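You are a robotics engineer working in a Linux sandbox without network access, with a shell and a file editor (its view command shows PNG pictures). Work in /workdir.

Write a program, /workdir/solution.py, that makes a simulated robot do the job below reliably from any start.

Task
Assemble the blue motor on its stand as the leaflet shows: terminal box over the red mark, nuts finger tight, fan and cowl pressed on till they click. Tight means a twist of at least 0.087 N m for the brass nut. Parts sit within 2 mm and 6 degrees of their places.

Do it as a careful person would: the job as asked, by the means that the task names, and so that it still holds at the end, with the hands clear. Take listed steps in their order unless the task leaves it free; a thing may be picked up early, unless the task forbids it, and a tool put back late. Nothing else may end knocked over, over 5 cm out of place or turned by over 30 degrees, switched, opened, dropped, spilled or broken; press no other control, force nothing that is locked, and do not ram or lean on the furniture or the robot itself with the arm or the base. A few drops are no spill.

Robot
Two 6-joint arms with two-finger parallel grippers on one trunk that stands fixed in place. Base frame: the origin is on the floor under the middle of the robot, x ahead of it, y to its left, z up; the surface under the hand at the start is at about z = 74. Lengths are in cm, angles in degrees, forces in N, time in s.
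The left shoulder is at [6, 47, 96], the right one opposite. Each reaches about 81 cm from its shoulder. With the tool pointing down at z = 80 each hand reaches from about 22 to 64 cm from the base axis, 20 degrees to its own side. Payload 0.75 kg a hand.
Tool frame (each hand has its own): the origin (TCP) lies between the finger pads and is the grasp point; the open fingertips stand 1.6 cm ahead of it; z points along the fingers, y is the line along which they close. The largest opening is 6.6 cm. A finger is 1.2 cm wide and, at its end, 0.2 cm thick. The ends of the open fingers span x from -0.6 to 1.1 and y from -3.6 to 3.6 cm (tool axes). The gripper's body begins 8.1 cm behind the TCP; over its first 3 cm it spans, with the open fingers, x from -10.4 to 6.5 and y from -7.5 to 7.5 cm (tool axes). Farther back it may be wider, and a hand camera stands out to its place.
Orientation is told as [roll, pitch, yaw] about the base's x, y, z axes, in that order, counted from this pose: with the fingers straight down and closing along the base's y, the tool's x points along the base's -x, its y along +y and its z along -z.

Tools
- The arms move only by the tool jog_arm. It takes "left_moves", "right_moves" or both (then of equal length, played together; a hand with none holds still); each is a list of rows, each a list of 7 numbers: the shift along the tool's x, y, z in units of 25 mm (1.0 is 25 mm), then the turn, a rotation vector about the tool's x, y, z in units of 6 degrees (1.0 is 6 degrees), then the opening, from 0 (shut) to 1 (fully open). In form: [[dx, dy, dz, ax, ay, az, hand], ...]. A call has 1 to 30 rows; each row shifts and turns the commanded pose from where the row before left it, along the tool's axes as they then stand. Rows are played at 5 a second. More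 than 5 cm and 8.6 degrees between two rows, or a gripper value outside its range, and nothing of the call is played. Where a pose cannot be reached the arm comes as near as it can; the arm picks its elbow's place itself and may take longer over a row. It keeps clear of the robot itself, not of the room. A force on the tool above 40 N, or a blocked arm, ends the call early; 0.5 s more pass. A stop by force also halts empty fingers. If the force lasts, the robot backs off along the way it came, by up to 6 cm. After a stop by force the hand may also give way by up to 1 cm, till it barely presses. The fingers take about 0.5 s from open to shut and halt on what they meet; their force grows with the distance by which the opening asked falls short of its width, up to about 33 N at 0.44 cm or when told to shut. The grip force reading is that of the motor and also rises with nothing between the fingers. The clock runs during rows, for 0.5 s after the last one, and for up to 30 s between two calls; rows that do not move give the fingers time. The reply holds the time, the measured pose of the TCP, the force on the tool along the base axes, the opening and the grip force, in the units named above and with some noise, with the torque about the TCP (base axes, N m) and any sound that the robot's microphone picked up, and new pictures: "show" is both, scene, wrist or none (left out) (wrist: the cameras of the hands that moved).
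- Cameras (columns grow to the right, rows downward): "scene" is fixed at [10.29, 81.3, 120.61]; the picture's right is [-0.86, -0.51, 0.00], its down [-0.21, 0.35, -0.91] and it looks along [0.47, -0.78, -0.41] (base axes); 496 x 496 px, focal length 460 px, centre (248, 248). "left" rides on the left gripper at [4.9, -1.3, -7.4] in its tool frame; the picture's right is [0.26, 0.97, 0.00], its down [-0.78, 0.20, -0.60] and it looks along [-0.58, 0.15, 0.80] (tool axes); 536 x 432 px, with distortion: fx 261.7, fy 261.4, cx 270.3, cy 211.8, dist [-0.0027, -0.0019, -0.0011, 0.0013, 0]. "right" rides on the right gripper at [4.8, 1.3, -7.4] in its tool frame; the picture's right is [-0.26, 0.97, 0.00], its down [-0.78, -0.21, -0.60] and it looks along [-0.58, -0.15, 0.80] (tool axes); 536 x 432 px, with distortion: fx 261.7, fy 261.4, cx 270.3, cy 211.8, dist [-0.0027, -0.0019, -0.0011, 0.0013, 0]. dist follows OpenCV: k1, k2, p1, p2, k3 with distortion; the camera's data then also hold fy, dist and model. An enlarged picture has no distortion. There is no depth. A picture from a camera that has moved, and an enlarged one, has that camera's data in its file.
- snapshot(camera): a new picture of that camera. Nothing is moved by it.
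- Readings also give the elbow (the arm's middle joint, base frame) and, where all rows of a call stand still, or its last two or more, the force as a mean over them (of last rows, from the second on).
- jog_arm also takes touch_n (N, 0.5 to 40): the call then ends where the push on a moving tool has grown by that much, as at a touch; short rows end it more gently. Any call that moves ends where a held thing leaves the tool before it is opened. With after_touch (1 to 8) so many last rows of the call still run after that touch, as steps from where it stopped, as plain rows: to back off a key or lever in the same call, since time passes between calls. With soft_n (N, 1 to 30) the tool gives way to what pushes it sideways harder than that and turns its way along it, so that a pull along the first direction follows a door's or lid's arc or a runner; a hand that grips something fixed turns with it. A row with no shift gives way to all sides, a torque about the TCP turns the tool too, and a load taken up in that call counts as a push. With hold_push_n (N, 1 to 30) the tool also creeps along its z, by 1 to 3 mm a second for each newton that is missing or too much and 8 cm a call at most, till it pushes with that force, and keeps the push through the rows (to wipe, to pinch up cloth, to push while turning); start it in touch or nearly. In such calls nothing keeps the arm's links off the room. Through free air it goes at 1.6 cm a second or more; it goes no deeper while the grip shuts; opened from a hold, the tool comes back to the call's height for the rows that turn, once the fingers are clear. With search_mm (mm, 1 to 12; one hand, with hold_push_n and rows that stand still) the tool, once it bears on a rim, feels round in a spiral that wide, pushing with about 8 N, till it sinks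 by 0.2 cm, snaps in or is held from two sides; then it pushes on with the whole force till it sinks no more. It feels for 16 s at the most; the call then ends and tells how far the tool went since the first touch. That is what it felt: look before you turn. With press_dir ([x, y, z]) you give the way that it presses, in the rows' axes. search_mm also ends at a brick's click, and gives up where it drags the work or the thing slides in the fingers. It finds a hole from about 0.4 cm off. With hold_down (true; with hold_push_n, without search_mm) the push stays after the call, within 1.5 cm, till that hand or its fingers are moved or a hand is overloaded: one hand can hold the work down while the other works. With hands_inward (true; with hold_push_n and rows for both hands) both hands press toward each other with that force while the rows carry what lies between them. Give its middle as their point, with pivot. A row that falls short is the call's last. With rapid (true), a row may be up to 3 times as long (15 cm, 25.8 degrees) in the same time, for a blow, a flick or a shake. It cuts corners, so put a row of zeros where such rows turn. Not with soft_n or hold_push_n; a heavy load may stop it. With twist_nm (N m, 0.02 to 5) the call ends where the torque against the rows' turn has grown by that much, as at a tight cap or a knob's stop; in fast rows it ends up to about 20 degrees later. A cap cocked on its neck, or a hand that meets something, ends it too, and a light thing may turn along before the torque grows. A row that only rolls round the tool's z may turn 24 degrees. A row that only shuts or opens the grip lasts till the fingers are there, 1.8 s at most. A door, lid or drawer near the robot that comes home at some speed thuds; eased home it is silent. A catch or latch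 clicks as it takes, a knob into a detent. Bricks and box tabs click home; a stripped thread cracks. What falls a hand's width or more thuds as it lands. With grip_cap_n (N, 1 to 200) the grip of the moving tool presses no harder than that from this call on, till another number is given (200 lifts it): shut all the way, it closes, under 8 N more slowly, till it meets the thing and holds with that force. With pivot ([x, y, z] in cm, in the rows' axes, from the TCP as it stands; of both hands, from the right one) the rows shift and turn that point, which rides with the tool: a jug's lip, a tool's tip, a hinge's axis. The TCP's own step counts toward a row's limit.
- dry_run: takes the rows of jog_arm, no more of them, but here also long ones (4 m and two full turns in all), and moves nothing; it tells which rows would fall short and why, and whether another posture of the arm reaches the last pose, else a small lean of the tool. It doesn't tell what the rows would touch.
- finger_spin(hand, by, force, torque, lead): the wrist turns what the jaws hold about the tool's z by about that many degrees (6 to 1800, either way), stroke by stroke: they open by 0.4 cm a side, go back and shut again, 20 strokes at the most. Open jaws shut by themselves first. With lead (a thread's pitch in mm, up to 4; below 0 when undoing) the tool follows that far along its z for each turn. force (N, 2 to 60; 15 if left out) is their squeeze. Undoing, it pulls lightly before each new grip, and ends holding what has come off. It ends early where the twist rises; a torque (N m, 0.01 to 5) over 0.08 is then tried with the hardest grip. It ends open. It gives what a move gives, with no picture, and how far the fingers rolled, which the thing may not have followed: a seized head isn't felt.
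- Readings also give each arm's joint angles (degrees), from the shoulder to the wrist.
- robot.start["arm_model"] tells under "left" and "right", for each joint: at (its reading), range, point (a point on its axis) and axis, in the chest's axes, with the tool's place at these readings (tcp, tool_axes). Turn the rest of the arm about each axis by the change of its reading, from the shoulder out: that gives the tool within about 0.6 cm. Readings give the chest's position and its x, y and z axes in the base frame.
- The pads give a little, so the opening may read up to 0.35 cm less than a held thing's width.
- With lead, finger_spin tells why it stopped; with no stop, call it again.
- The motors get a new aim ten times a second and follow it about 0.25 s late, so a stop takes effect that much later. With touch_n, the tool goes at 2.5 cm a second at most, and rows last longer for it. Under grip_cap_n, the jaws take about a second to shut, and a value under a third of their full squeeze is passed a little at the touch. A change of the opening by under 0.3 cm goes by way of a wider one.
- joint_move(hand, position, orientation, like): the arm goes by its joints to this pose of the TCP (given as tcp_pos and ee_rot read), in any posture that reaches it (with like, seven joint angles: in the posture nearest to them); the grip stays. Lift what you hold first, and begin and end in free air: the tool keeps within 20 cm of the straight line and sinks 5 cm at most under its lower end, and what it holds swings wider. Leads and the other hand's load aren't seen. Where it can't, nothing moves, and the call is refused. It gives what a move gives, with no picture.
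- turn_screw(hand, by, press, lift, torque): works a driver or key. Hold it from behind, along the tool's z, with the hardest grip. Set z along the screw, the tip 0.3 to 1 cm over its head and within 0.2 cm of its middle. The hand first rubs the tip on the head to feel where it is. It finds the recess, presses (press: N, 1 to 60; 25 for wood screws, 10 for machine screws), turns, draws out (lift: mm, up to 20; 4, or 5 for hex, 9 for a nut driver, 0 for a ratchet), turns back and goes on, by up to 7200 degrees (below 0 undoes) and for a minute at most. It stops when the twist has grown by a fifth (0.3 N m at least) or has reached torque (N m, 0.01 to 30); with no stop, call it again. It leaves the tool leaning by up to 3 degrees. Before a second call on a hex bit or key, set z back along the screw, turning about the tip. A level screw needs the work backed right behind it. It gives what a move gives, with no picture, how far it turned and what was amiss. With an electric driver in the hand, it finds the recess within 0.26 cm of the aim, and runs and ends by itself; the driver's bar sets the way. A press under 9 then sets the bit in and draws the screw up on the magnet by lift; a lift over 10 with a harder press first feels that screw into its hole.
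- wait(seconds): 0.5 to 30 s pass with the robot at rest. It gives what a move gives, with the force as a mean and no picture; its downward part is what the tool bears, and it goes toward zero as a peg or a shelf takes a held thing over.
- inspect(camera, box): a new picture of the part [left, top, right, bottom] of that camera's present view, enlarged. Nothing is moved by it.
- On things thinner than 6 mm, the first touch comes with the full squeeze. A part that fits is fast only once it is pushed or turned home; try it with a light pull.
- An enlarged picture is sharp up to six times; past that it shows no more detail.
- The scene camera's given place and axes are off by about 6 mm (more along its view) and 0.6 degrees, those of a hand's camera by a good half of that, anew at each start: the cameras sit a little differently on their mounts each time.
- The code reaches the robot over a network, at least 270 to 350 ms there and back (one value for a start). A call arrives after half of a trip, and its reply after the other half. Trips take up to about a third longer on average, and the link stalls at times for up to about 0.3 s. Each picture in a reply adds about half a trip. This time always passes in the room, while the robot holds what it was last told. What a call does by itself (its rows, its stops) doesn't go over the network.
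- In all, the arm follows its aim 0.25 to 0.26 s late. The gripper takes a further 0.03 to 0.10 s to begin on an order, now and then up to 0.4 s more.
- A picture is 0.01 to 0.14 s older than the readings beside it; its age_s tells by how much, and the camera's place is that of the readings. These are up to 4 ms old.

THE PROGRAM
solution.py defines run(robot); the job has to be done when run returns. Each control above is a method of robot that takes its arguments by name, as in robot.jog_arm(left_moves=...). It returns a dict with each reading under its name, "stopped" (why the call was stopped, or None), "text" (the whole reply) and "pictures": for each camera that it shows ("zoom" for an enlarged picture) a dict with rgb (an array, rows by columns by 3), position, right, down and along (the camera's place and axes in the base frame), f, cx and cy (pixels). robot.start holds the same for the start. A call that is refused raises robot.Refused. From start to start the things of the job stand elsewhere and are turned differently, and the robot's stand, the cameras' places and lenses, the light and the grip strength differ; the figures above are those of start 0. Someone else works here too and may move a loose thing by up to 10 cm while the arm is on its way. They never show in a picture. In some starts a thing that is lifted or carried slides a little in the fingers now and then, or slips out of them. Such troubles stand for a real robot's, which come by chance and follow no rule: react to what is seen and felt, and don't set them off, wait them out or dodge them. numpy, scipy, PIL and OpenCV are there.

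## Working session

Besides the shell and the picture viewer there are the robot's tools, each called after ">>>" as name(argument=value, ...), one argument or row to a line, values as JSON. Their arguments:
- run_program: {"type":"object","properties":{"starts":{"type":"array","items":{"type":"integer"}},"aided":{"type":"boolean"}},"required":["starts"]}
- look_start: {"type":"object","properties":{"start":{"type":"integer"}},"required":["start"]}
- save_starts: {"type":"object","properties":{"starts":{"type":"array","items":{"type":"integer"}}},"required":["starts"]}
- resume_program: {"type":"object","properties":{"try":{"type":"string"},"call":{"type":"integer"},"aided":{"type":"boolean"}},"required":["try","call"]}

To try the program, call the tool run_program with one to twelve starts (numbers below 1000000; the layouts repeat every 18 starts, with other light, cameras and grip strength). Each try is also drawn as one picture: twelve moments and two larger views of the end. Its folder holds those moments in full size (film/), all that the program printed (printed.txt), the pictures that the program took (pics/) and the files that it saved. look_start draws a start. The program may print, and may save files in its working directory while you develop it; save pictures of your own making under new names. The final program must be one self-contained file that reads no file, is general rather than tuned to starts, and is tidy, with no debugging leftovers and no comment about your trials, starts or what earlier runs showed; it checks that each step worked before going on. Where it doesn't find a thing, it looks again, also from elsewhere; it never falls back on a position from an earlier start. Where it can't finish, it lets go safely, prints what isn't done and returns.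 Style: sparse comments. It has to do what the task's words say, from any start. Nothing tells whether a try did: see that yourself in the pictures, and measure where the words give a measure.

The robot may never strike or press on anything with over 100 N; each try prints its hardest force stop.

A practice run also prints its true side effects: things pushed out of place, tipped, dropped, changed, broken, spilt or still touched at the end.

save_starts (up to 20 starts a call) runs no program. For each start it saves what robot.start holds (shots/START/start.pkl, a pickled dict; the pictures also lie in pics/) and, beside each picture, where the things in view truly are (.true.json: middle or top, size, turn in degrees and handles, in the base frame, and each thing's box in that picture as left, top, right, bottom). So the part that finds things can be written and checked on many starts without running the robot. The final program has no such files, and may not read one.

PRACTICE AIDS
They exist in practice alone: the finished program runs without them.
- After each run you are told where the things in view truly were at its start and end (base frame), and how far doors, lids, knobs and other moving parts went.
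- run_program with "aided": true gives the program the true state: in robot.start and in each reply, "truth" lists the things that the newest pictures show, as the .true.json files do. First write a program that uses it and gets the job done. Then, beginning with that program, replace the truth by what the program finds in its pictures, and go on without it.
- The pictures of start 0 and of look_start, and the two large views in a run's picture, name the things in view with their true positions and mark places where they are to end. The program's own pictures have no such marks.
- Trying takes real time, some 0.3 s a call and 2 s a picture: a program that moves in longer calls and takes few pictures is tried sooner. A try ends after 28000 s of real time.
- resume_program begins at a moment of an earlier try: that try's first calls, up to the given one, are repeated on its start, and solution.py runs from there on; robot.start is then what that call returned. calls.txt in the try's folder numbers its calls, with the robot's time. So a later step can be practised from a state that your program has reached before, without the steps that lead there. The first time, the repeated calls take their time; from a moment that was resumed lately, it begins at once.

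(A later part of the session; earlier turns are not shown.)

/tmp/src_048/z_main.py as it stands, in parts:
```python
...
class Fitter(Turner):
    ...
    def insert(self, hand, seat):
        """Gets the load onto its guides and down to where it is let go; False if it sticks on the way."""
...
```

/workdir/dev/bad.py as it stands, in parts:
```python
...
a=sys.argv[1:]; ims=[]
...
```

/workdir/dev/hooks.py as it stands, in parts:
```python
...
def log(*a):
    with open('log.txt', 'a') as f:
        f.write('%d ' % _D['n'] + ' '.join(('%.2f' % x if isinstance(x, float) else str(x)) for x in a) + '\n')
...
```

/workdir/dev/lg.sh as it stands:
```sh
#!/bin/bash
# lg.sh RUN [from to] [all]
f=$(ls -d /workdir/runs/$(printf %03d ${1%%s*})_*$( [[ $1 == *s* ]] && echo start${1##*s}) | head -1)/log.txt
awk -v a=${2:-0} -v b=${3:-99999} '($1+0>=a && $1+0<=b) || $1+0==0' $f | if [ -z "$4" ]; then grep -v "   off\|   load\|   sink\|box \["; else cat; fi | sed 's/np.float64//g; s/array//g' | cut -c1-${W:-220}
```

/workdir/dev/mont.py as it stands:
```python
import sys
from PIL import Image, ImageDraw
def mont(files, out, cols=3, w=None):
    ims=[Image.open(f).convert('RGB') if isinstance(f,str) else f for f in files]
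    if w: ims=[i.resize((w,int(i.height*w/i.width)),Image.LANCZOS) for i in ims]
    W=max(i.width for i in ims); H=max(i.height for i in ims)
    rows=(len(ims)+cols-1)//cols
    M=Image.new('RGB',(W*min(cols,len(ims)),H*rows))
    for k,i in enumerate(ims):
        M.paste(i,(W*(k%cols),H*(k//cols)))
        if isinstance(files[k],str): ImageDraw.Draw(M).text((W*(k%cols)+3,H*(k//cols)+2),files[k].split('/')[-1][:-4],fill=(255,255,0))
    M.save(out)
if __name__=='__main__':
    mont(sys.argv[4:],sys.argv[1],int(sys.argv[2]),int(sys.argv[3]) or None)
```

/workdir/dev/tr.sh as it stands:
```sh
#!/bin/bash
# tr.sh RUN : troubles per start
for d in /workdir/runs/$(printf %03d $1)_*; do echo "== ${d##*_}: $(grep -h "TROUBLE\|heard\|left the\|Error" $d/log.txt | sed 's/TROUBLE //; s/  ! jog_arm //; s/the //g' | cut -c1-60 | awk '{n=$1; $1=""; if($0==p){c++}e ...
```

>>> run_program(
  starts=[36,37,38,39,40,42,43,44,45,46,49,52],
)

```text
start 36: the program ran to its end; ended at 478 s after 270 calls; force stops 0; side effects: none; picture: runs/048_start36/film.png
truly, at the start (base frame, cm): rotor middle [72.8, 35.4, 76.0], turned 0.0 degrees; spacer ring middle [52.2, 39.9, 75.9], turned -94.0 degrees; ball bearing middle [51.4, 33.9, 75.4], turned -94.0 degrees; ball bearing middle [50.9, 28.0, 75.4], turned -94.0 degrees; stator middle [64.6, -4.9, 77.3], turned 96.0 degrees; end shield middle [61.3, -21.4, 75.1], turned -104.0 degrees; run capacitor middle [48.5, 17.4, 76.6], turned 70.0 degrees; tie rod washer middle [56.1, 40.8, 76.0], turned -94.0 degrees; tie rod washer middle [55.7, 36.0, 76.0], turned -94.0 degrees; tie rod washer middle [55.4, 31.2, 76.0], turned -94.0 degrees; tie rod washer middle [55.0, 26.4, 76.0], turned -94.0 degrees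; cooling fan middle [74.3, 40.5, 75.0], turned -65.0 degrees; fan cowl middle [48.4, -18.2, 76.1], turned -112.0 degrees; brass nut middle [48.2, 39.7, 75.5], turned -107.0 degrees; brass nut middle [46.3, 25.4, 75.5], turned 108.0 degrees; brass nut middle [47.1, 33.3, 75.5], turned 111.0 degrees
truly, at the end (base frame, cm): rotor middle [72.8, 35.4, 76.0], turned 0.0 degrees; spacer ring middle [59.7, 7.9, 78.3], turned -151.0 degrees; ball bearing middle [51.4, 33.9, 75.4], turned -94.0 degrees; ball bearing middle [59.8, 7.9, 79.2], turned -134.0 degrees; stator middle [64.6, -4.9, 77.3], turned 96.0 degrees; end shield middle [61.3, -21.4, 75.1], turned -104.0 degrees; run capacitor middle [48.5, 17.4, 76.6], turned 70.0 degrees; tie rod washer middle [56.1, 40.8, 76.0], turned -94.0 degrees; tie rod washer middle [55.7, 36.0, 76.0], turned -94.0 degrees; tie rod washer middle [55.4, 31.2, 76.0], turned -94.0 degrees; cooling fan middle [74.3, 40.5, 75.0], turned -65.0 degrees; brass nut middle [48.2, 39.7, 75.5], turned -107.0 degrees; brass nut middle [46.3, 25.4, 75.5], turned 108.0 degrees; brass nut middle [47.1, 33.3, 75.5], turned 111.0 degrees; brass nut middle [46.9, 30.0, 75.5], turned -94.0 degrees; new brush unit middle [46.5, -48.8, 75.6], turned -82.0 degrees
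Stopped: the rotor cannot be reached. Not done: rotor, stator, bearing, end shield, washer, washer, washer, washer, nut, nut, nut, nut, fan, cowl, capacitor

start 37: the program ran to its end; ended at 1371 s after 742 calls; force stops 0; side effects: none; picture: runs/048_start37/film.png
truly, at the start (base frame, cm): rotor middle [56.7, 37.6, 76.0], turned -174.0 degrees; spacer ring middle [32.7, 34.1, 75.9], turned -88.0 degrees; ball bearing middle [32.6, 28.1, 75.4], turned -88.0 degrees; ball bearing middle [32.8, 22.1, 75.4], turned -88.0 degrees; stator middle [56.3, -22.5, 77.3], turned -91.0 degrees; end shield middle [40.0, -12.8, 75.1], turned 5.0 degrees; run capacitor middle [32.2, 2.2, 76.6], turned 110.0 degrees; tie rod washer middle [36.5, 35.5, 76.0], turned -88.0 degrees; tie rod washer middle [36.7, 30.7, 76.0], turned -88.0 degrees; tie rod washer middle [36.9, 25.9, 76.0], turned -88.0 degrees; tie rod washer middle [37.1, 21.1, 76.0], turned -88.0 degrees; cooling fan middle [45.2, 35.8, 75.0], turned -70.0 degrees; fan cowl middle [35.9, -28.2, 76.1], turned -7.0 degrees; brass nut middle [28.5, 34.2, 75.5], turned 42.0 degrees; brass nut middle [28.7, 30.4, 75.5], turned -71.0 degrees; brass nut middle [28.9, 25.6, 75.5], turned -54.0 degrees
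truly, at the end (base frame, cm): rotor middle [44.7, 3.0, 81.5], turned 150.0 degrees; spacer ring middle [44.6, 3.0, 78.3], turned -102.0 degrees; ball bearing middle [44.7, 3.0, 78.9], turned 180.0 degrees; ball bearing middle [44.7, 3.0, 84.9], turned -91.0 degrees; stator middle [43.8, 1.5, 81.4], turned -90.0 degrees; end shield middle [44.7, 3.0, 85.4], turned 0.0 degrees; run capacitor middle [32.2, 2.2, 76.6], turned 110.0 degrees; tie rod washer middle [48.3, -0.7, 85.4], turned -178.0 degrees; tie rod washer middle [48.3, 6.7, 85.4], turned -114.0 degrees; tie rod washer middle [41.0, 6.8, 85.4], turned -114.0 degrees; tie rod washer middle [41.0, -0.6, 85.4], turned -110.0 degrees; cooling fan middle [45.2, 35.8, 75.0], turned -70.0 degrees; fan cowl middle [35.9, -28.2, 76.1], turned -7.0 degrees; brass nut middle [28.5, 34.2, 75.5], turned 42.0 degrees; brass nut middle [28.6, 30.3, 75.5], turned -71.0 degrees; brass nut middle [28.8, 25.6, 75.5], turned -54.0 degrees
Stopped: a nut does not get tight. Not done: nut, nut, nut, nut, fan, cowl, capacitor

start 38: the program ran to its end; ended at 1027 s after 592 calls; force stops 0; side effects: none; picture: runs/048_start38/film.png
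truly, at the start (base frame, cm): rotor middle [61.2, 18.2, 80.7], turned 150.0 degrees; spacer ring middle [38.6, 44.7, 75.9], turned -94.0 degrees; ball bearing middle [37.9, 38.7, 75.4], turned -94.0 degrees; ball bearing middle [37.5, 32.7, 75.4], turned -94.0 degrees; stator middle [52.6, -5.6, 77.3], turned -154.0 degrees; end shield middle [34.8, 6.3, 75.1], turned 174.0 degrees; run capacitor middle [32.6, -9.1, 76.6], turned 153.0 degrees; tie rod washer middle [42.5, 45.7, 76.0], turned -94.0 degrees; tie rod washer middle [42.2, 40.9, 76.0], turned -94.0 degrees; tie rod washer middle [41.9, 36.1, 76.0], turned -94.0 degrees; tie rod washer middle [41.6, 31.3, 76.0], turned -94.0 degrees; cooling fan middle [54.5, 41.7, 75.0], turned -59.0 degrees; fan cowl middle [56.1, -22.9, 76.1], turned -41.0 degrees; brass nut middle [34.5, 46.2, 75.5], turned -94.0 degrees; brass nut middle [34.2, 41.4, 75.5], turned -77.0 degrees; brass nut middle [33.9, 36.6, 75.5], turned -60.0 degrees
truly, at the end (base frame, cm): stator middle [48.7, 11.6, 81.6], turned -89.0 degrees; end shield middle [49.4, 13.1, 85.6], turned 180.0 degrees; run capacitor middle [32.6, -9.1, 76.6], turned 153.0 degrees; tie rod washer middle [53.8, 21.0, 74.1], turned 110.0 degrees; tie rod washer middle [62.8, 16.1, 74.1], turned 152.0 degrees; cooling fan middle [54.5, 41.7, 75.0], turned -59.0 degrees; fan cowl middle [56.1, -22.9, 76.1], turned -41.0 degrees; brass nut middle [34.6, 46.2, 75.5], turned -94.0 degrees; brass nut middle [34.3, 41.4, 75.5], turned -77.0 degrees; brass nut middle [34.0, 36.6, 75.5], turned -60.0 degrees; brass nut middle [33.7, 31.8, 75.5], turned -43.0 degrees; new brush unit middle [36.5, -43.8, 75.6], turned -82.0 degrees; new brush unit middle [36.5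, -48.2, 75.6], turned -90.0 degrees; peg board middle [38.1, 38.7, 75.2], turned -94.0 degrees; spares tray middle [36.6, -46.0, 74.4], turned -86.0 degrees; rotor block middle [58.6, 28.0, 76.6], turned -90.0 degrees
Stopped: the washer cannot be reached. Not done: washer, washer, washer, nut, nut, nut, nut, fan, cowl, capacitor

start 39: the program ran to its end; ended at 1949 s after 1077 calls; force stops 0; side effects: none; picture: runs/048_start39/film.png
truly, at the start (base frame, cm): rotor middle [48.0, 6.9, 80.7], turned -170.0 degrees; spacer ring middle [36.7, 29.0, 75.9], turned -101.0 degrees; ball bearing middle [35.2, 23.2, 75.4], turned -101.0 degrees; ball bearing middle [34.0, 17.3, 75.4], turned -101.0 degrees; stator middle [51.8, -25.9, 77.3], turned -133.0 degrees; end shield middle [36.1, -20.0, 75.1], turned -99.0 degrees; run capacitor middle [31.4, -4.7, 76.6], turned 168.0 degrees; tie rod washer middle [40.7, 29.5, 76.0], turned -101.0 degrees; tie rod washer middle [39.7, 24.8, 76.0], turned -101.0 degrees; tie rod washer middle [38.8, 20.0, 76.0], turned -101.0 degrees; tie rod washer middle [37.9, 15.3, 76.0], turned -101.0 degrees; cooling fan middle [49.5, 26.7, 75.0], turned -112.0 degrees; fan cowl middle [36.1, -32.8, 76.1], turned -168.0 degrees; brass nut middle [32.8, 31.0, 75.5], turned -101.0 degrees; brass nut middle [31.9, 26.3, 75.5], turned -84.0 degrees; brass nut middle [33.7, 14.0, 75.5], turned -92.0 degrees
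truly, at the end (base frame, cm): stator middle [43.8, -3.4, 81.4], turned -90.0 degrees; end shield middle [44.6, -2.0, 85.4], turned -90.0 degrees; run capacitor middle [44.6, -7.8, 82.2], turned -163.0 degrees; tie rod washer middle [40.8, -5.7, 85.4], turned -119.0 degrees; cooling fan middle [44.6, -2.0, 87.6], turned -143.0 degrees; fan cowl middle [44.6, -2.0, 87.4], turned -151.0 degrees; brass nut middle [40.9, 1.7, 86.0], turned -73.0 degrees; brass nut middle [40.9, -5.7, 86.0], turned -144.0 degrees; brass nut middle [48.3, 1.6, 86.0], turned -76.0 degrees; new brush unit middle [31.5, -58.8, 75.6], turned -82.0 degrees; peg board middle [35.3, 23.2, 75.2], turned -101.0 degrees; spares tray middle [31.6, -61.0, 74.4], turned -86.0 degrees; new brush unit middle [31.5, -63.2, 75.6], turned -90.0 degrees; rotor block middle [53.6, 13.0, 76.6], turned -90.0 degrees
The motor is assembled.

start 40: the program ran to its end; ended at 558 s after 263 calls; force stops 0; side effects: none; picture: runs/048_start40/film.png
truly, at the start (base frame, cm): rotor middle [45.7, 30.3, 80.7], turned -137.0 degrees; spacer ring middle [32.2, 43.7, 75.9], turned -78.0 degrees; ball bearing middle [33.0, 37.7, 75.4], turned -78.0 degrees; ball bearing middle [34.2, 31.8, 75.4], turned -78.0 degrees; stator middle [45.7, -6.6, 77.3], turned 56.0 degrees; end shield middle [28.5, 10.2, 75.1], turned -34.0 degrees; run capacitor middle [28.4, -4.9, 76.6], turned 180.0 degrees; tie rod washer middle [35.7, 45.6, 76.0], turned -78.0 degrees; tie rod washer middle [36.7, 40.9, 76.0], turned -78.0 degrees; tie rod washer middle [37.6, 36.2, 76.0], turned -78.0 degrees; tie rod washer middle [38.6, 31.5, 76.0], turned -78.0 degrees; cooling fan middle [51.1, 41.8, 75.0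], turned -102.0 degrees; fan cowl middle [54.4, -25.3, 76.1], turned -66.0 degrees; brass nut middle [27.9, 44.0, 75.5], turned -78.0 degrees; brass nut middle [28.8, 39.3, 75.5], turned -61.0 degrees; brass nut middle [29.8, 34.6, 75.5], turned -44.0 degrees
truly, at the end (base frame, cm): rotor middle [44.7, 13.0, 81.5], turned -167.0 degrees; ball bearing middle [33.0, 37.7, 75.4], turned -78.0 degrees; ball bearing middle [44.6, 13.0, 78.9], turned -91.0 degrees; stator middle [34.9, -21.0, 77.3], turned 56.0 degrees; end shield middle [28.5, 10.2, 75.1], turned -34.0 degrees; run capacitor middle [28.4, -4.9, 76.6], turned 180.0 degrees; tie rod washer middle [38.6, 31.5, 76.0], turned -78.0 degrees; cooling fan middle [51.1, 41.8, 75.0], turned -102.0 degrees; fan cowl middle [54.4, -25.3, 76.1], turned -66.0 degrees; brass nut middle [27.9, 44.0, 75.5], turned -78.0 degrees; brass nut middle [28.8, 39.3, 75.5], turned -61.0 degrees; brass nut middle [29.8, 34.6, 75.5], turned -44.0 degrees; brass nut middle [30.7, 29.9, 75.5], turned -27.0 degrees; new brush unit middle [31.5, -43.8, 75.6], turned -82.0 degrees; new brush unit middle [31.5, -48.2, 75.6], turned -90.0 degrees; peg board middle [33.2, 37.8, 75.2], turned -78.0 degrees
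Stopped: the stator is no longer where it was. Not done: stator, bearing, end shield, washer, washer, washer, washer, nut, nut, nut, nut, fan, cowl, capacitor

start 42: the program ran to its end; ended at 2217 s after 1612 calls; force stops 0; side effects: none; picture: runs/048_start42/film.png
truly, at the start (base frame, cm): rotor middle [52.5, 21.7, 80.7], turned 71.0 degrees; spacer ring middle [42.0, 42.7, 75.9], turned -94.0 degrees; ball bearing middle [41.2, 36.7, 75.4], turned -94.0 degrees; ball bearing middle [40.8, 30.7, 75.4], turned -94.0 degrees; stator middle [55.9, -17.2, 77.3], turned 142.0 degrees; end shield middle [36.5, -7.2, 75.1], turned 10.0 degrees; run capacitor middle [31.0, 32.5, 76.6], turned 56.0 degrees; tie rod washer middle [45.9, 43.6, 76.0], turned -94.0 degrees; tie rod washer middle [45.5, 38.8, 76.0], turned -94.0 degrees; tie rod washer middle [45.2, 34.0, 76.0], turned -94.0 degrees; tie rod washer middle [44.9, 29.2, 76.0], turned -94.0 degrees; cooling fan middle [54.9, 46.9, 75.0], turned -89.0 degrees; fan cowl middle [33.7, -18.5, 76.1], turned -96.0 degrees; brass nut middle [37.9, 44.1, 75.5], turned -94.0 degrees; brass nut middle [37.6, 39.4, 75.5], turned -77.0 degrees; brass nut middle [37.2, 34.6, 75.5], turned -60.0 degrees
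truly, at the end (base frame, cm): rotor middle [49.7, 13.0, 81.5], turned 71.0 degrees; ball bearing middle [49.7, 13.0, 84.9], turned -114.0 degrees; ball bearing middle [49.7, 13.0, 78.9], turned -92.0 degrees; stator middle [48.9, 11.6, 81.4], turned -90.0 degrees; end shield middle [49.7, 13.0, 85.4], turned 0.0 degrees; run capacitor middle [31.0, 32.5, 76.6], turned 56.0 degrees; tie rod washer middle [46.5, 9.9, 85.9], turned -114.0 degrees; tie rod washer middle [53.3, 16.7, 85.4], turned -97.0 degrees; cooling fan middle [54.9, 46.9, 75.0], turned -89.0 degrees; fan cowl middle [33.7, -18.5, 76.1], turned -96.0 degrees; brass nut middle [37.6, 44.3, 75.5], turned -94.0 degrees; brass nut middle [37.3, 39.5, 75.5], turned -77.0 degrees; brass nut middle [36.9, 34.7, 75.5], turned -60.0 degrees; brass nut middle [36.6, 29.9, 75.5], turned -43.0 degrees; new brush unit middle [36.5, -43.8, 75.6], turned -82.0 degrees; new brush unit middle [36.5, -48.2, 75.6], turned -90.0 degrees
Stopped: the washer was not found. Not done: washer, nut, nut, nut, nut, fan, cowl, capacitor

start 43: the program ran to its end; ended at 459 s after 236 calls; force stops 0; side effects: none; picture: runs/048_start43/film.png
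truly, at the start (base frame, cm): rotor middle [58.3, 12.1, 80.7], turned 136.0 degrees; spacer ring middle [37.8, 36.1, 75.9], turned -92.0 degrees; ball bearing middle [37.2, 30.2, 75.4], turned -92.0 degrees; ball bearing middle [36.9, 24.2, 75.4], turned -92.0 degrees; stator middle [48.4, -12.2, 77.3], turned -169.0 degrees; end shield middle [33.1, -8.7, 75.1], turned 6.0 degrees; run capacitor middle [31.0, 10.3, 76.6], turned 88.0 degrees; tie rod washer middle [41.7, 37.2, 76.0], turned -92.0 degrees; tie rod washer middle [41.5, 32.4, 76.0], turned -92.0 degrees; tie rod washer middle [41.3, 27.6, 76.0], turned -92.0 degrees; tie rod washer middle [41.1, 22.8, 76.0], turned -92.0 degrees; cooling fan middle [53.4, 37.5, 75.0], turned -94.0 degrees; fan cowl middle [40.6, -28.7, 76.1], turned 179.0 degrees; brass nut middle [33.7, 37.5, 75.5], turned -92.0 degrees; brass nut middle [34.1, 34.1, 75.5], turned -62.0 degrees; brass nut middle [33.3, 27.9, 75.5], turned -58.0 degrees
truly, at the end (base frame, cm): rotor middle [49.7, 8.0, 81.5], turned 123.0 degrees; ball bearing middle [37.2, 30.2, 75.4], turned -92.0 degrees; ball bearing middle [49.7, 8.0, 78.9], turned -90.0 degrees; stator middle [48.4, -12.2, 77.3], turned -169.0 degrees; end shield middle [33.1, -8.7, 75.1], turned 6.0 degrees; run capacitor middle [31.0, 10.3, 76.6], turned 88.0 degrees; tie rod washer middle [41.7, 37.2, 76.0], turned -92.0 degrees; tie rod washer middle [41.5, 32.4, 76.0], turned -92.0 degrees; tie rod washer middle [41.3, 27.6, 76.0], turned -92.0 degrees; tie rod washer middle [41.1, 22.8, 76.0], turned -92.0 degrees; cooling fan middle [53.4, 37.5, 75.0], turned -94.0 degrees; fan cowl middle [40.6, -28.7, 76.1], turned 179.0 degrees; brass nut middle [33.7, 37.5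, 75.5], turned -92.0 degrees; brass nut middle [34.1, 34.1, 75.5], turned -62.0 degrees; brass nut middle [33.3, 27.9, 75.5], turned -58.0 degrees; brass nut middle [33.5, 30.8, 75.5], turned -1.0 degrees
Stopped: the stator is no longer where it was. Not done: stator, bearing, end shield, washer, washer, washer, washer, nut, nut, nut, nut, fan, cowl, capacitor

start 44: the program ran to its end; ended at 485 s after 249 calls; force stops 0; side effects: none; picture: runs/048_start44/film.png
truly, at the start (base frame, cm): rotor middle [57.0, 8.4, 80.7], turned -150.0 degrees; spacer ring middle [38.6, 38.9, 75.9], turned -102.0 degrees; ball bearing middle [37.0, 33.2, 75.4], turned -102.0 degrees; ball bearing middle [35.7, 27.3, 75.4], turned -102.0 degrees; stator middle [55.6, -14.9, 77.3], turned 82.0 degrees; end shield middle [41.8, -10.0, 75.1], turned 115.0 degrees; run capacitor middle [34.5, 18.9, 76.6], turned 34.0 degrees; tie rod washer middle [42.6, 39.3, 76.0], turned -102.0 degrees; tie rod washer middle [41.6, 34.6, 76.0], turned -102.0 degrees; tie rod washer middle [40.6, 29.9, 76.0], turned -102.0 degrees; tie rod washer middle [39.6, 25.2, 76.0], turned -102.0 degrees; cooling fan middle [52.4, 38.7, 75.0], turned -77.0 degrees; fan cowl middle [35.1, -24.8, 76.1], turned -125.0 degrees; brass nut middle [34.8, 41.0, 75.5], turned -102.0 degrees; brass nut middle [33.8, 36.3, 75.5], turned -85.0 degrees; brass nut middle [32.8, 31.6, 75.5], turned -68.0 degrees
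truly, at the end (base frame, cm): rotor middle [44.6, 7.9, 81.5], turned -151.0 degrees; ball bearing middle [37.0, 33.2, 75.4], turned -102.0 degrees; ball bearing middle [44.6, 7.9, 78.9], turned -120.0 degrees; stator middle [26.4, 1.6, 77.3], turned -73.0 degrees; end shield middle [41.8, -10.0, 75.1], turned 115.0 degrees; run capacitor middle [34.5, 18.9, 76.6], turned 34.0 degrees; tie rod washer middle [42.6, 39.3, 76.0], turned -102.0 degrees; tie rod washer middle [41.6, 34.6, 76.0], turned -102.0 degrees; tie rod washer middle [40.6, 29.9, 76.0], turned -102.0 degrees; tie rod washer middle [39.6, 25.2, 76.0], turned -102.0 degrees; cooling fan middle [52.4, 38.7, 75.0], turned -77.0 degrees; fan cowl middle [35.1, -24.8, 76.1], turned -125.0 degrees; brass nut middle [34.8, 41.0, 75.5], turned -102.0 degrees; brass nut middle [33.8, 36.3, 75.5], turned -85.0 degrees; brass nut middle [32.8, 31.6, 75.5], turned -68.0 degrees; brass nut middle [31.8, 26.9, 75.5], turned -51.0 degrees
Stopped: the left arm does not reach there. Not done: stator, bearing, end shield, washer, washer, washer, washer, nut, nut, nut, nut, fan, cowl, capacitor

start 45: the program ran to its end; ended at 480 s after 259 calls; force stops 3, the hardest at 40 N; side effects: none; picture: runs/048_start45/film.png
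truly, at the start (base frame, cm): rotor middle [53.3, -3.0, 80.7], turned 71.0 degrees; spacer ring middle [31.4, 33.9, 75.9], turned -85.0 degrees; ball bearing middle [31.5, 27.9, 75.4], turned -85.0 degrees; ball bearing middle [32.0, 21.9, 75.4], turned -85.0 degrees; stator middle [46.1, -21.3, 77.3], turned -143.0 degrees; end shield middle [29.2, -5.6, 75.1], turned 35.0 degrees; run capacitor middle [34.7, 4.1, 76.6], turned -177.0 degrees; tie rod washer middle [35.0, 35.4, 76.0], turned -85.0 degrees; tie rod washer middle [35.5, 30.7, 76.0], turned -85.0 degrees; tie rod washer middle [35.9, 25.9, 76.0], turned -85.0 degrees; tie rod washer middle [36.3, 21.1, 76.0], turned -85.0 degrees; cooling fan middle [44.1, 29.0, 75.0], turned -79.0 degrees; fan cowl middle [29.1, -22.0, 76.1], turned -159.0 degrees; brass nut middle [27.1, 34.7, 75.5], turned -85.0 degrees; brass nut middle [27.1, 30.7, 75.5], turned -124.0 degrees; brass nut middle [27.9, 25.2, 75.5], turned -51.0 degrees
truly, at the end (base frame, cm): rotor middle [44.6, 3.0, 81.5], turned 86.0 degrees; ball bearing middle [31.5, 27.9, 75.4], turned -85.0 degrees; ball bearing middle [44.6, 3.0, 78.9], turned -88.0 degrees; stator middle [25.2, -0.5, 77.3], turned -100.0 degrees; end shield middle [34.5, -10.5, 75.1], turned 36.0 degrees; run capacitor middle [34.7, 4.1, 76.6], turned -177.0 degrees; tie rod washer middle [35.0, 35.4, 76.0], turned -85.0 degrees; tie rod washer middle [35.5, 30.7, 76.0], turned -85.0 degrees; tie rod washer middle [35.9, 25.9, 76.0], turned -85.0 degrees; tie rod washer middle [36.3, 21.1, 76.0], turned -85.0 degrees; cooling fan middle [44.1, 29.0, 75.0], turned -79.0 degrees; fan cowl middle [29.1, -22.0, 76.1], turned -159.0 degrees; brass nut middle [27.1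, 34.7, 75.5], turned -85.0 degrees; brass nut middle [27.1, 30.7, 75.5], turned -124.0 degrees; brass nut middle [27.9, 25.2, 75.5], turned -51.0 degrees; brass nut middle [28.4, 20.4, 75.5], turned -34.0 degrees
Stopped: the left arm does not reach there. Not done: stator, bearing, end shield, washer, washer, washer, washer, nut, nut, nut, nut, fan, cowl, capacitor

start 46: the program ran to its end; ended at 2395 s after 1217 calls; force stops 0; side effects: none; picture: runs/048_start46/film.png
truly, at the start (base frame, cm): rotor middle [55.7, -1.6, 80.7], turned 167.0 degrees; spacer ring middle [34.5, 23.4, 75.9], turned -83.0 degrees; ball bearing middle [34.8, 17.4, 75.4], turned -83.0 degrees; ball bearing middle [35.5, 11.4, 75.4], turned -83.0 degrees; stator middle [51.2, -32.4, 77.3], turned -44.0 degrees; end shield middle [33.1, -25.7, 75.1], turned 139.0 degrees; run capacitor middle [26.2, -0.3, 76.6], turned -66.0 degrees; tie rod washer middle [38.2, 25.0, 76.0], turned -83.0 degrees; tie rod washer middle [38.7, 20.3, 76.0], turned -83.0 degrees; tie rod washer middle [39.3, 15.5, 76.0], turned -83.0 degrees; tie rod washer middle [39.9, 10.7, 76.0], turned -83.0 degrees; cooling fan middle [50.4, 23.0, 75.0], turned -59.0 degrees; fan cowl middle [33.5, -43.4, 76.1], turned -47.0 degrees; brass nut middle [30.2, 24.1, 75.5], turned -83.0 degrees; brass nut middle [30.8, 19.3, 75.5], turned -66.0 degrees; brass nut middle [31.3, 14.6, 75.5], turned -49.0 degrees
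truly, at the end (base frame, cm): rotor middle [44.6, -7.0, 81.5], turned 159.0 degrees; stator middle [43.8, -8.4, 81.4], turned -90.0 degrees; end shield middle [44.6, -7.0, 85.4], turned 180.0 degrees; run capacitor middle [44.6, -12.8, 82.2], turned -50.0 degrees; tie rod washer middle [48.3, -10.8, 85.4], turned 5.0 degrees; tie rod washer middle [40.9, -3.4, 85.4], turned -84.0 degrees; tie rod washer middle [48.4, -3.4, 85.4], turned -129.0 degrees; tie rod washer middle [40.9, -10.8, 85.4], turned -117.0 degrees; cooling fan middle [44.6, -7.0, 87.6], turned -70.0 degrees; fan cowl middle [44.6, -7.0, 87.4], turned -19.0 degrees; brass nut middle [48.3, -10.8, 86.0], turned -100.0 degrees; brass nut middle [48.3, -3.4, 86.0], turned -126.0 degrees; brass nut middle [40.9, -3.3, 86.0], turned -24.0 degrees; brass nut middle [40.9, -10.7, 86.0], turned -41.0 degrees; new brush unit middle [31.5, -63.8, 75.6], turned -82.0 degrees; peg board middle [34.9, 17.3, 75.2], turned -84.0 degrees
Not surely in place: nut.

start 49: the program ran to its end; ended at 3234 s after 1947 calls; force stops 1, the hardest at 40 N; side effects: none; picture: runs/048_start49/film.png
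truly, at the start (base frame, cm): rotor middle [69.0, 36.4, 80.7], turned 142.0 degrees; spacer ring middle [40.1, 37.7, 75.9], turned -92.0 degrees; ball bearing middle [39.5, 31.7, 75.4], turned -92.0 degrees; ball bearing middle [39.3, 25.7, 75.4], turned -92.0 degrees; stator middle [56.8, -6.3, 77.3], turned -106.0 degrees; end shield middle [41.0, -4.6, 75.1], turned -132.0 degrees; run capacitor middle [42.1, 16.7, 76.6], turned -143.0 degrees; tie rod washer middle [43.9, 38.7, 76.0], turned -92.0 degrees; tie rod washer middle [43.8, 33.9, 76.0], turned -92.0 degrees; tie rod washer middle [43.6, 29.1, 76.0], turned -92.0 degrees; tie rod washer middle [43.4, 24.4, 76.0], turned -92.0 degrees; cooling fan middle [65.3, 45.9, 75.0], turned -67.0 degrees; fan cowl middle [44.0, -22.9, 76.1], turned -26.0 degrees; brass nut middle [35.6, 37.5, 75.5], turned 104.0 degrees; brass nut middle [35.8, 34.2, 75.5], turned -75.0 degrees; brass nut middle [35.6, 29.4, 75.5], turned -58.0 degrees
truly, at the end (base frame, cm): rotor middle [54.6, 13.0, 81.5], turned 125.0 degrees; ball bearing middle [54.6, 13.0, 85.0], turned -106.0 degrees; stator middle [53.7, 11.5, 81.4], turned -90.0 degrees; end shield middle [54.6, 13.0, 85.4], turned -90.0 degrees; run capacitor middle [42.1, 16.7, 76.6], turned -143.0 degrees; tie rod washer middle [50.9, 16.7, 85.4], turned -102.0 degrees; tie rod washer middle [58.2, 9.3, 85.4], turned -54.0 degrees; tie rod washer middle [50.9, 9.3, 85.4], turned -101.0 degrees; tie rod washer middle [58.2, 16.7, 85.4], turned -102.0 degrees; cooling fan middle [65.3, 45.9, 75.0], turned -67.0 degrees; fan cowl middle [44.0, -22.9, 76.1], turned -26.0 degrees; brass nut middle [58.3, 9.3, 86.0], turned 4.0 degrees; brass nut middle [50.9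, 16.7, 86.0], turned -56.0 degrees; brass nut middle [50.9, 9.3, 86.0], turned -64.0 degrees; brass nut middle [58.3, 16.7, 86.0], turned -54.0 degrees; new brush unit middle [41.5, -43.8, 75.6], turned -82.0 degrees
Stopped: the nut was not found. Not done: nut, fan, cowl, capacitor

start 52: the program ran to its end; ended at 549 s after 297 calls; force stops 0; side effects: none; picture: runs/048_start52/film.png
truly, at the start (base frame, cm): rotor middle [59.6, 27.1, 81.4], turned -93.0 degrees; spacer ring middle [38.3, 35.2, 75.9], turned -69.0 degrees; ball bearing middle [40.1, 29.5, 75.4], turned -69.0 degrees; ball bearing middle [42.3, 23.9, 75.4], turned -69.0 degrees; stator middle [55.7, -12.1, 77.3], turned -168.0 degrees; end shield middle [38.7, -5.4, 75.1], turned -122.0 degrees; run capacitor middle [35.4, 10.1, 76.6], turned 170.0 degrees; tie rod washer middle [41.4, 37.7, 76.0], turned -69.0 degrees; tie rod washer middle [43.2, 33.2, 76.0], turned -69.0 degrees; tie rod washer middle [44.9, 28.7, 76.0], turned -69.0 degrees; tie rod washer middle [46.7, 24.3, 76.0], turned -69.0 degrees; cooling fan middle [57.8, 40.5, 75.0], turned -96.0 degrees; fan cowl middle [37.4, -18.7, 76.1], turned 88.0 degrees; brass nut middle [34.0, 34.8, 75.5], turned -69.0 degrees; brass nut middle [35.7, 30.3, 75.5], turned -52.0 degrees; brass nut middle [37.5, 25.8, 75.5], turned -35.0 degrees
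truly, at the end (base frame, cm): rotor middle [49.7, 7.9, 81.5], turned -123.0 degrees; ball bearing middle [40.1, 29.5, 75.4], turned -69.0 degrees; ball bearing middle [49.7, 7.9, 78.9], turned -90.0 degrees; stator middle [49.8, -14.0, 77.3], turned -169.0 degrees; end shield middle [38.7, -5.4, 75.1], turned -122.0 degrees; run capacitor middle [35.4, 10.1, 76.6], turned 170.0 degrees; tie rod washer middle [41.4, 37.7, 76.0], turned -69.0 degrees; tie rod washer middle [43.2, 33.2, 76.0], turned -69.0 degrees; tie rod washer middle [44.9, 28.8, 76.0], turned -69.0 degrees; tie rod washer middle [46.7, 24.3, 76.0], turned -69.0 degrees; cooling fan middle [57.8, 40.5, 75.0], turned -96.0 degrees; fan cowl middle [37.4, -18.7, 76.1], turned 88.0 degrees; brass nut middle [34.0, 34.8, 75.5], turned -69.0 degrees; brass nut middle [35.7, 30.3, 75.5], turned -52.0 degrees; brass nut middle [37.5, 25.9, 75.5], turned -35.0 degrees; brass nut middle [39.2, 21.4, 75.5], turned -18.0 degrees
Stopped: the stator is no longer where it was. Not done: stator, bearing, end shield, washer, washer, washer, washer, nut, nut, nut, nut, fan, cowl, capacitor
```

```bash
cd /workdir; dev/tr.sh 48 | cut -c1-420
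```

```text
== start36:  | 140 spacer ring does not go on | 266 rotor cannot be reached(x8)
== start37:  | 214 stator is no longer where it was | 696 a nut does not get tight(x8)
== start38:  | 270 stator is no longer where it was | 287 stopped in row 7 (left hand): held thing left tool; comm | 452 stopped in row 3 (left hand): held thing left tool; comm | 453 washer has slipped(x2) | 479 stopped in row 3 (left hand): held thing left tool; comm | 480 washer has slipped(x2) | 517 stopped in row 3 (left hand): held thing left tool; comm | 518 washer has slipped | 531 washer is no longer where i
== start39:  | 955 fan is no longer where it was | 998 heard: snap(x2)
== start40:  | 115 fingers do not get round bearing | 183 stator is no longer where it was(x8)
== start42:  | 354 stopped in row 3 (left hand): held thing left tool; comm | 355 washer has slipped(x2) | 686 washer was not found(x8)
== start43:  | 134 fingers missed rotor | 176 stator is no longer where it was(x8)
== start44:  | 175 stator is no longer where it was | 218 stator is not seen in fingers | 243 left arm does not reach there(x6)
== start45:  | 214 stator is not seen in fingers(x2) | 231 right arm does not get there | 237 stator is no longer where it was | 256 left arm does not reach there(x4)
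== start46:  | 142 spacer ring does not go on | 330 stator has been moved | 393 bearing is no longer where it was | 949 nut sits badly in fingers | 1077 fan is no longer where it was | 1087 heard: thud | 1136 heard: snap(x2)
== start49:  | 100 bearing is no longer where it was | 210 ! joint_move stops so far: 1, hardest at 40 N / stoppe | 213 stator is no longer where it was | 231 stator is not seen in fingers | 957 nut is no longer where it was | 1084 stops so far: 1, hardest at 40 N / stopped in row 11 (l(x2) | 1114 stops so far: 1, hardest at 40 N / stopped in row 5 (le | 1130 stops so far: 1, hardest at 40 N / stopped in row 3 (le | 
== start52:  | 236 stator is no longer where it was(x8)
```

```bash
cd /workdir && cat dev/bad.py | head -20; python dev/bad.py 48 "NOT SEEN" 100 4 400 >/dev/null; python - <<'E'
import pickle,glob,cv2,numpy as np,sys
sys.path.insert(0,'/workdir/dev')
from mont import mont
from PIL import Image
ims=[]
for s,ns in ((37,[214]),(38,[270]),(40,[183]),(43,[176]),(44,[175]),(52,[236]),(39,[955]),(46,[1077])):
    L=pickle.load(open(f'/workdir/runs/048_start{s}/log.pkl','rb'))
    for n,t,b in L['ov']:
        if n in ns and 'NOT SEEN' in t: ims.append(Image.fromarray(cv2.imdecode(np.frombuffer(b,np.uint8),1)[...,::-1]))
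mont(ims,'/tmp/a.png',4,400)
E
```

```text
"""bad.py run filter [per start] [cols] [w] -> overlays whose text holds the filter"""
import sys,glob,pickle,io
sys.path.insert(0,'/workdir/dev'); from ld import *
a=sys.argv[1:]; ims=[]
for d in sorted(glob.glob('/workdir/runs/%03d_*'%int(a[0]))):
    O=[o for o in pickle.load(open(d+'/log.pkl','rb'))['ov'] if a[1] in o[1]][:int(a[2]) if len(a)>2 else 1]
    for n,t,b in O:
        i=Image.open(io.BytesIO(b)); ImageDraw.Draw(i).text((3,24),d.split('_')[-1],fill=(255,255,255),font_size=22); ims.append(i)
print(len(ims)); mont(ims[:24],'/tmp/a.png',int(a[3]) if len(a)>3 else 4,int(a[4]) if len(a)>4 else 360)
```

View /tmp/a.png

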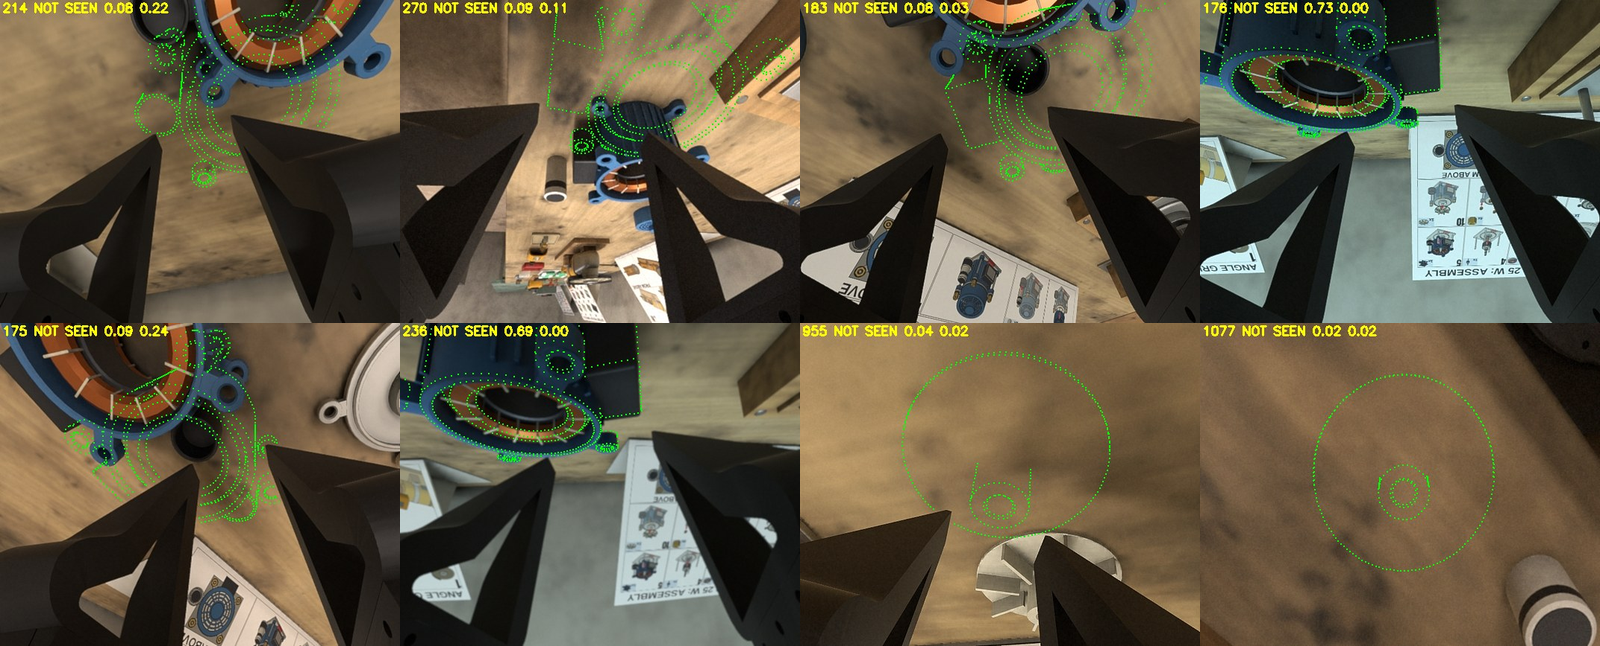

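```bash
cd /workdir && W=150 dev/lg.sh 48s37 440 700 all | grep -v "CK\|   load\|   off" | sed -n '/plan nut/,$p' | head -60
```

```text
497 plan nut 2.83 left 8.00 [3.68 3.68 7.38]
501   fit left nut 0.96/1.00 d [ 0.03 -0.05  0.    0.04 -0.16  0.08]
501   fit left nut 0.68/1.00 d [-0.07  0.18  0.01  0.11 -0.01 -0.27]
503   fit left nut 0.97/1.00 d [ 0.03  0.04  0.   -0.04 -0.08 -0.35]
503   fit left nut 0.38/1.00 d [ 0.15 -0.11  0.01  0.09  0.13 -2.56]
507 gap 1.12 for 1.20
509   fit left nut 0.96/0.59 d [ 0.02 -0.03  0.06 -0.13 -0.27 -0.05]
509 taken [-0.02  0.   -0.07 -0.11 -0.04  0.39] [ 0.7  0.4 -5.2]
509 bring 1.17 210
511   fit left nut 0.89/0.57 stand 0.54/0.11 end sh 0.44/0.25 washer 0.64/0.22 washer 0.67/0.90 stator 0.54/0.15 d [ 0.01  0.04  0.02  0.29 -0.09 -0.1
514   fit left nut 0.88/0.59 stand 0.51/0.09 end sh 0.52/0.20 washer 0.67/0.71 stator 0.48/0.13 d [-0.01  0.01  0.   -0.06  0.07  0.16]
517    sink [ 0.09 -0.02 -0.33] [0.4 0.9 2.6]
518    sink [ 0.09 -0.02 -0.32] [-7.2 10.8  2.9]
519    sink [ 0.06  0.02 -0.31] [-11.9  15.3   6. ]
520    sink [ 0.06  0.03 -0.31] [-3.2  5.1 12.4]
523 pull 0.01 [ 1.8 -3.1  0.4]
527 stroke right 3 180
532   fit right stand 0.77/0.20 end sh 0.55/0.24 rotor 0.80/0.12 nut 0.87/1.00 washer 0.61/0.46 stator 0.75/0.30 d [-0.05 -0.04  0.   -0.   -0.   -0.0
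540    turned 2304.00 [ 0.14 -0.07  0.2 ] [0.1  0.01 0.26] 1.28 [ 0.25 -0.08  0.02] [-10.6 -13.9   0.1]
544    turned 2124.00 [-0.02 -0.07  0.13] [ 0.13 -0.15  0.16] 1.28 [ 0.2  -0.02  0.02] [-6.8 -8.9  0.4]
548    turned 1944.00 [ 0.03 -0.    0.05] [ 0.16 -0.14  0.08] 1.25 [-0.13  0.07  0.05] [-2.9 -3.3  1.8]
552    turned 1764.00 [ 0.02 -0.02  0.05] [ 0.18 -0.16  0.12] 1.12 [ 0.4  -0.11  0.02] [ -9.3 -10.8  -0.5]
556    turned 1584.00 [ 0.01 -0.07  0.01] [ 0.13 -0.15  0.06] 1.12 [0.26 0.03 0.03] [-6.8 -8.4 -0.7]
560    turned 1404.00 [-0.01  0.06  0.01] [ 0.2  -0.19 -0.01] 1.12 [0.22 0.03 0.01] [-7.3 -8.8 -0.3]
564    turned 1224.00 [ 0.2  -0.08 -0.11] [ 0.12 -0.04 -0.06] 1.12 [ 0.26 -0.04  0.02] [-10.9 -13.1   0.5]
568    turned 1044.00 [-0.01  0.09  0.09] [ 0.23 -0.16  0.12] 1.12 [-0.17  0.24  0.03] [-0.9 -0.9  3.2]
572    turned 864.00 [ 0.04 -0.04 -0.  ] [ 0.14 -0.09  0.07] 1.12 [ 0.22 -0.2   0.02] [-10.1 -12.1   0.3]
576    turned 684.00 [ 0.06  0.04 -0.04] [ 0.17 -0.11  0.03] 1.12 [ 0.24 -0.02  0.05] [-11.6 -14.   -0.2]
580    turned 504.00 [0.01 0.01 0.07] [ 0.16 -0.15  0.11] 1.12 [ 0.24 -0.08  0.01] [ -8.2 -10.9  -0.1]
584   ! jog_arm stopped in row 18 (right hand): the torque grew by the amount asked; the commanded pose is now the measured one
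584    turned 324.00 [ 0.02 -0.11  0.13] [ 0.13 -0.1   0.15] 1.15 [-0.06 -0.01  0.02] [4.7 7.6 3.4]
585    snug 0.16 [-0.3   0.08  0.15] 1.15
586    snug 0.14 [ 0.22 -0.04  0.16] 1.18
587    snug 0.19 [-0.15  0.17  0.18] 1.18
588    snug 0.17 [-0.05 -0.04  0.16] 1.22
589    snug 0.16 [-0.15  0.18  0.15] 1.25
590    snug 0.15 [ 0.18 -0.13  0.15] 1.25
591    snug 0.12 [ 0.18 -0.13  0.13] 1.25
592    snug 0.19 [-0.26  0.11  0.17] 1.28
593    snug 0.11 [-0.13  0.17  0.11] 1.28
594    snug 0.11 [-0.16  0.16  0.1 ] 1.28
599   ! jog_arm stopped in row 5 (right hand): the torque grew by the amount asked; the commanded pose is now the measured one
599    turned 144.00 [-0.52 -0.15 -1.45] [-0.17  0.57  0.61] 1.09 [-0.17  0.22  0.04] [3.4 4.1 2. ]
600    snug 0.11 [0.08 0.02 0.11] 1.09
601    snug 0.18 [-0.33  0.18  0.19] 1.09
602    snug 0.15 [-0.3   0.16  0.16] 1.09
603    snug 0.12 [-0.21  0.31  0.13] 1.09
604    snug 0.12 [0.09 0.06 0.12] 1.09
605    snug 0.19 [-0.29  0.16  0.2 ] 1.09
606    snug 0.21 [-0.26  0.3   0.22] 1.09
607    snug 0.20 [-0.29  0.28  0.21] 1.09
608    snug 0.16 [-0.17  0.2   0.16] 1.06
609    snug 0.02 [0.1  0.05 0.02] 0.83
614   ! jog_arm stopped in row 8 (right hand): the torque grew by the amount asked; the commanded pose is now the measured one
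614    turned -36.00 [-0.15 -0.11 -0.59] [0.1  0.29 0.27] 1.15 [ 0.13 -0.06 -0.01] [-6.2 -7.1 -3.3]
615    snug 0.21 [-0.2   0.2   0.22] 1.15
616    snug 0.22 [0.03 0.03 0.23] 1.18
617    snug 0.18 [-0.24  0.15  0.19] 1.18
618    snug 0.16 [-0.15  0.29  0.17] 1.22
619    snug 0.23 [-0.16  0.18  0.23] 1.22
```

```bash
cd /workdir && cat > dev/snug.py <<'E'
import re,sys,glob
for f in sorted(glob.glob('/workdir/runs/%03d_*/log.txt'%int(sys.argv[1]))):
    o=''; prev=[]; c=0
    for l in open(f):
        t=l.replace('[',' ').replace(']',' ').split()
        if len(t)<2: continue
        if t[1]=='stroke':
            c+=1
            if c>int(sys.argv[2]): break
            o+='\n  %s %s%s/%s:'%(t[0],t[2][0],t[3],t[4]); prev=[]; k=0
        if t[1]=='turned': prev.append(t); k=0
        if t[1]=='snug':
            if k==0: o+=' <left %s base %s gap %s>'%(prev[-1][2][:-3],','.join(p[12] for p in prev[-4:]),prev[max(-2,-len(prev))][9])
            k+=1; o+=' %s/%s'%(t[2][1:],t[-1][1:])
        if t[1]=='SITS' and t[2]=='nut': o+=' SITS '+t[3]
    if o: print(f.split('/')[-2],'\n'.join(x[:230] for x in o.split('\n')))
E
python dev/snug.py 48 4 | grep -v "^048_start37" | tail -15; W=150 dev/lg.sh 48s37 595 700 all | grep "turned" | head -12
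```

```text
048_start39 
  564 r0/300: <left 204 base 0.03,0.01,0.12,-0.15 gap 1.12> .13/.12 .19/.12 .22/.14 .28/.14 .22/.16 .23/.16 .23/.18 SITS 0.26 SITS 0.92
  654 l24/108: <left 24 base 0.1,0.22,-0.03,0.09 gap 1.14> .26/.16 .27/.18 SITS 0.97
  775 l0/300: <left 504 base 0.03,-0.01,0.02,-0.08 gap 1.12> .19/.14 .23/.16 .19/.16 .23/.18 .25/.20 SITS 0.92
  857 r15/120: <left 264 base 0.04,0.05,0.06,-0.09 gap 1.12> .17/.12 .19/.12 .22/.14 .20/.16 .20/.20 .18/.22 .20/.22 SITS 0.94
048_start46 
  648 r0/300: <left 204 base 0.,0.03,0.09,-0.05 gap 1.28> .15/.10 .16/.12 .13/.14 .14/.16 .13/.16 .13/.10 .25/.10 .30/.10 SITS 0.36 SITS 0.38
  755 r15/116: <left 144 base 0.04,0.06,0.,-0.02 gap 1.12> .20/.12 .22/.14 .24/.16 .17/.17 .17/.17 .18/.21 .17/.21 SITS 0.81
  885 r0/300: <left 204 base 0.03,0.01,0.13,-0.1 gap 1.12> .09/.12 .18/.12 .15/.12 .26/.12 .21/.12 .24/.14 .27/.16 SITS 0.84
  1004 r0/300: <left 504 base 0.04,0.02,0.03,-0.01 gap 1.12> .16/.12 .20/.16 .16/.17 .20/.19 .19/.21 .17/.22 SITS 0.86
048_start49 
  604 l6/120: <left 264 base -0.01,0.05,0.,-0.07 gap 1.11> .14/.11 .12/.11 .17/.11 .15/.13 .19/.13 .23/.13 .19/.15 .20/.18 .18/.20 .18/.22 SITS 0.92
  727 l15/116: <left 264 base 0.04,-0.01,0.04,-0.05 gap 1.11> .17/.11 .20/.13 .16/.13 .23/.13 .16/.13 .18/.13 .17/.15 .17/.18 .18/.20 .12/.22 <left 144 base -0.01,0.04,-0.05,-0.03 gap 1.11> .18/.26 .17/.26 .14/.28 .11/.28 0.00/.26
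  907 l0/300: <left 504 base -0.01,0.06,0.,-0.01 gap 1.11> .16/.13 .22/.15 .21/.15 .20/.18 .24/.20 .22/.22 SITS 0.89
  1002 l36/108: <left 144 base 0.14,0.11,0.33,-0.04 gap 1.15> .05/.00 .05/.00 .14/.00 0.05/.00 0.01/.00 .16/.00 .17/.00 .11/.00 .17/.00 .16/.00 <left 24 base 0.11,0.33,-0.04,-0.02 gap 0.00> .07/.00 .06/.00 .03/.00 .14/.00 .14/.00 
599    turned 144.00 [-0.52 -0.15 -1.45] [-0.17  0.57  0.61] 1.09 [-0.17  0.22  0.04] [3.4 4.1 2. ]
614    turned -36.00 [-0.15 -0.11 -0.59] [0.1  0.29 0.27] 1.15 [ 0.13 -0.06 -0.01] [-6.2 -7.1 -3.3]
629    turned -216.00 [-0.04 -0.16 -0.32] [-0.08  0.04  0.26] 1.28 [ 0.21 -0.05 -0.02] [-7.7 -9.9 -4.5]
643    turned -396.00 [-0.1   0.02 -0.05] [0.02 0.22 0.03] 1.15 [ 0.12 -0.09  0.03] [-3.8 -4.2 -0.9]
657    turned -576.00 [ 0.09 -0.03 -0.06] [ 0.13  0.03 -0.04] 1.15 [ 0.16 -0.15  0.03] [-5.  -5.9 -3.6]
671    turned -756.00 [ 0.02 -0.05  0.02] [-0.03  0.01  0.01] 1.28 [ 0.18 -0.1  -0.06] [ -8.3 -10.6  -4.8]
685    turned -936.00 [ 0.    0.04 -0.01] [0.99 0.7  0.07] 0.00 [-0.1   0.08  0.  ] [ 0.  -0.5  6.2]
```

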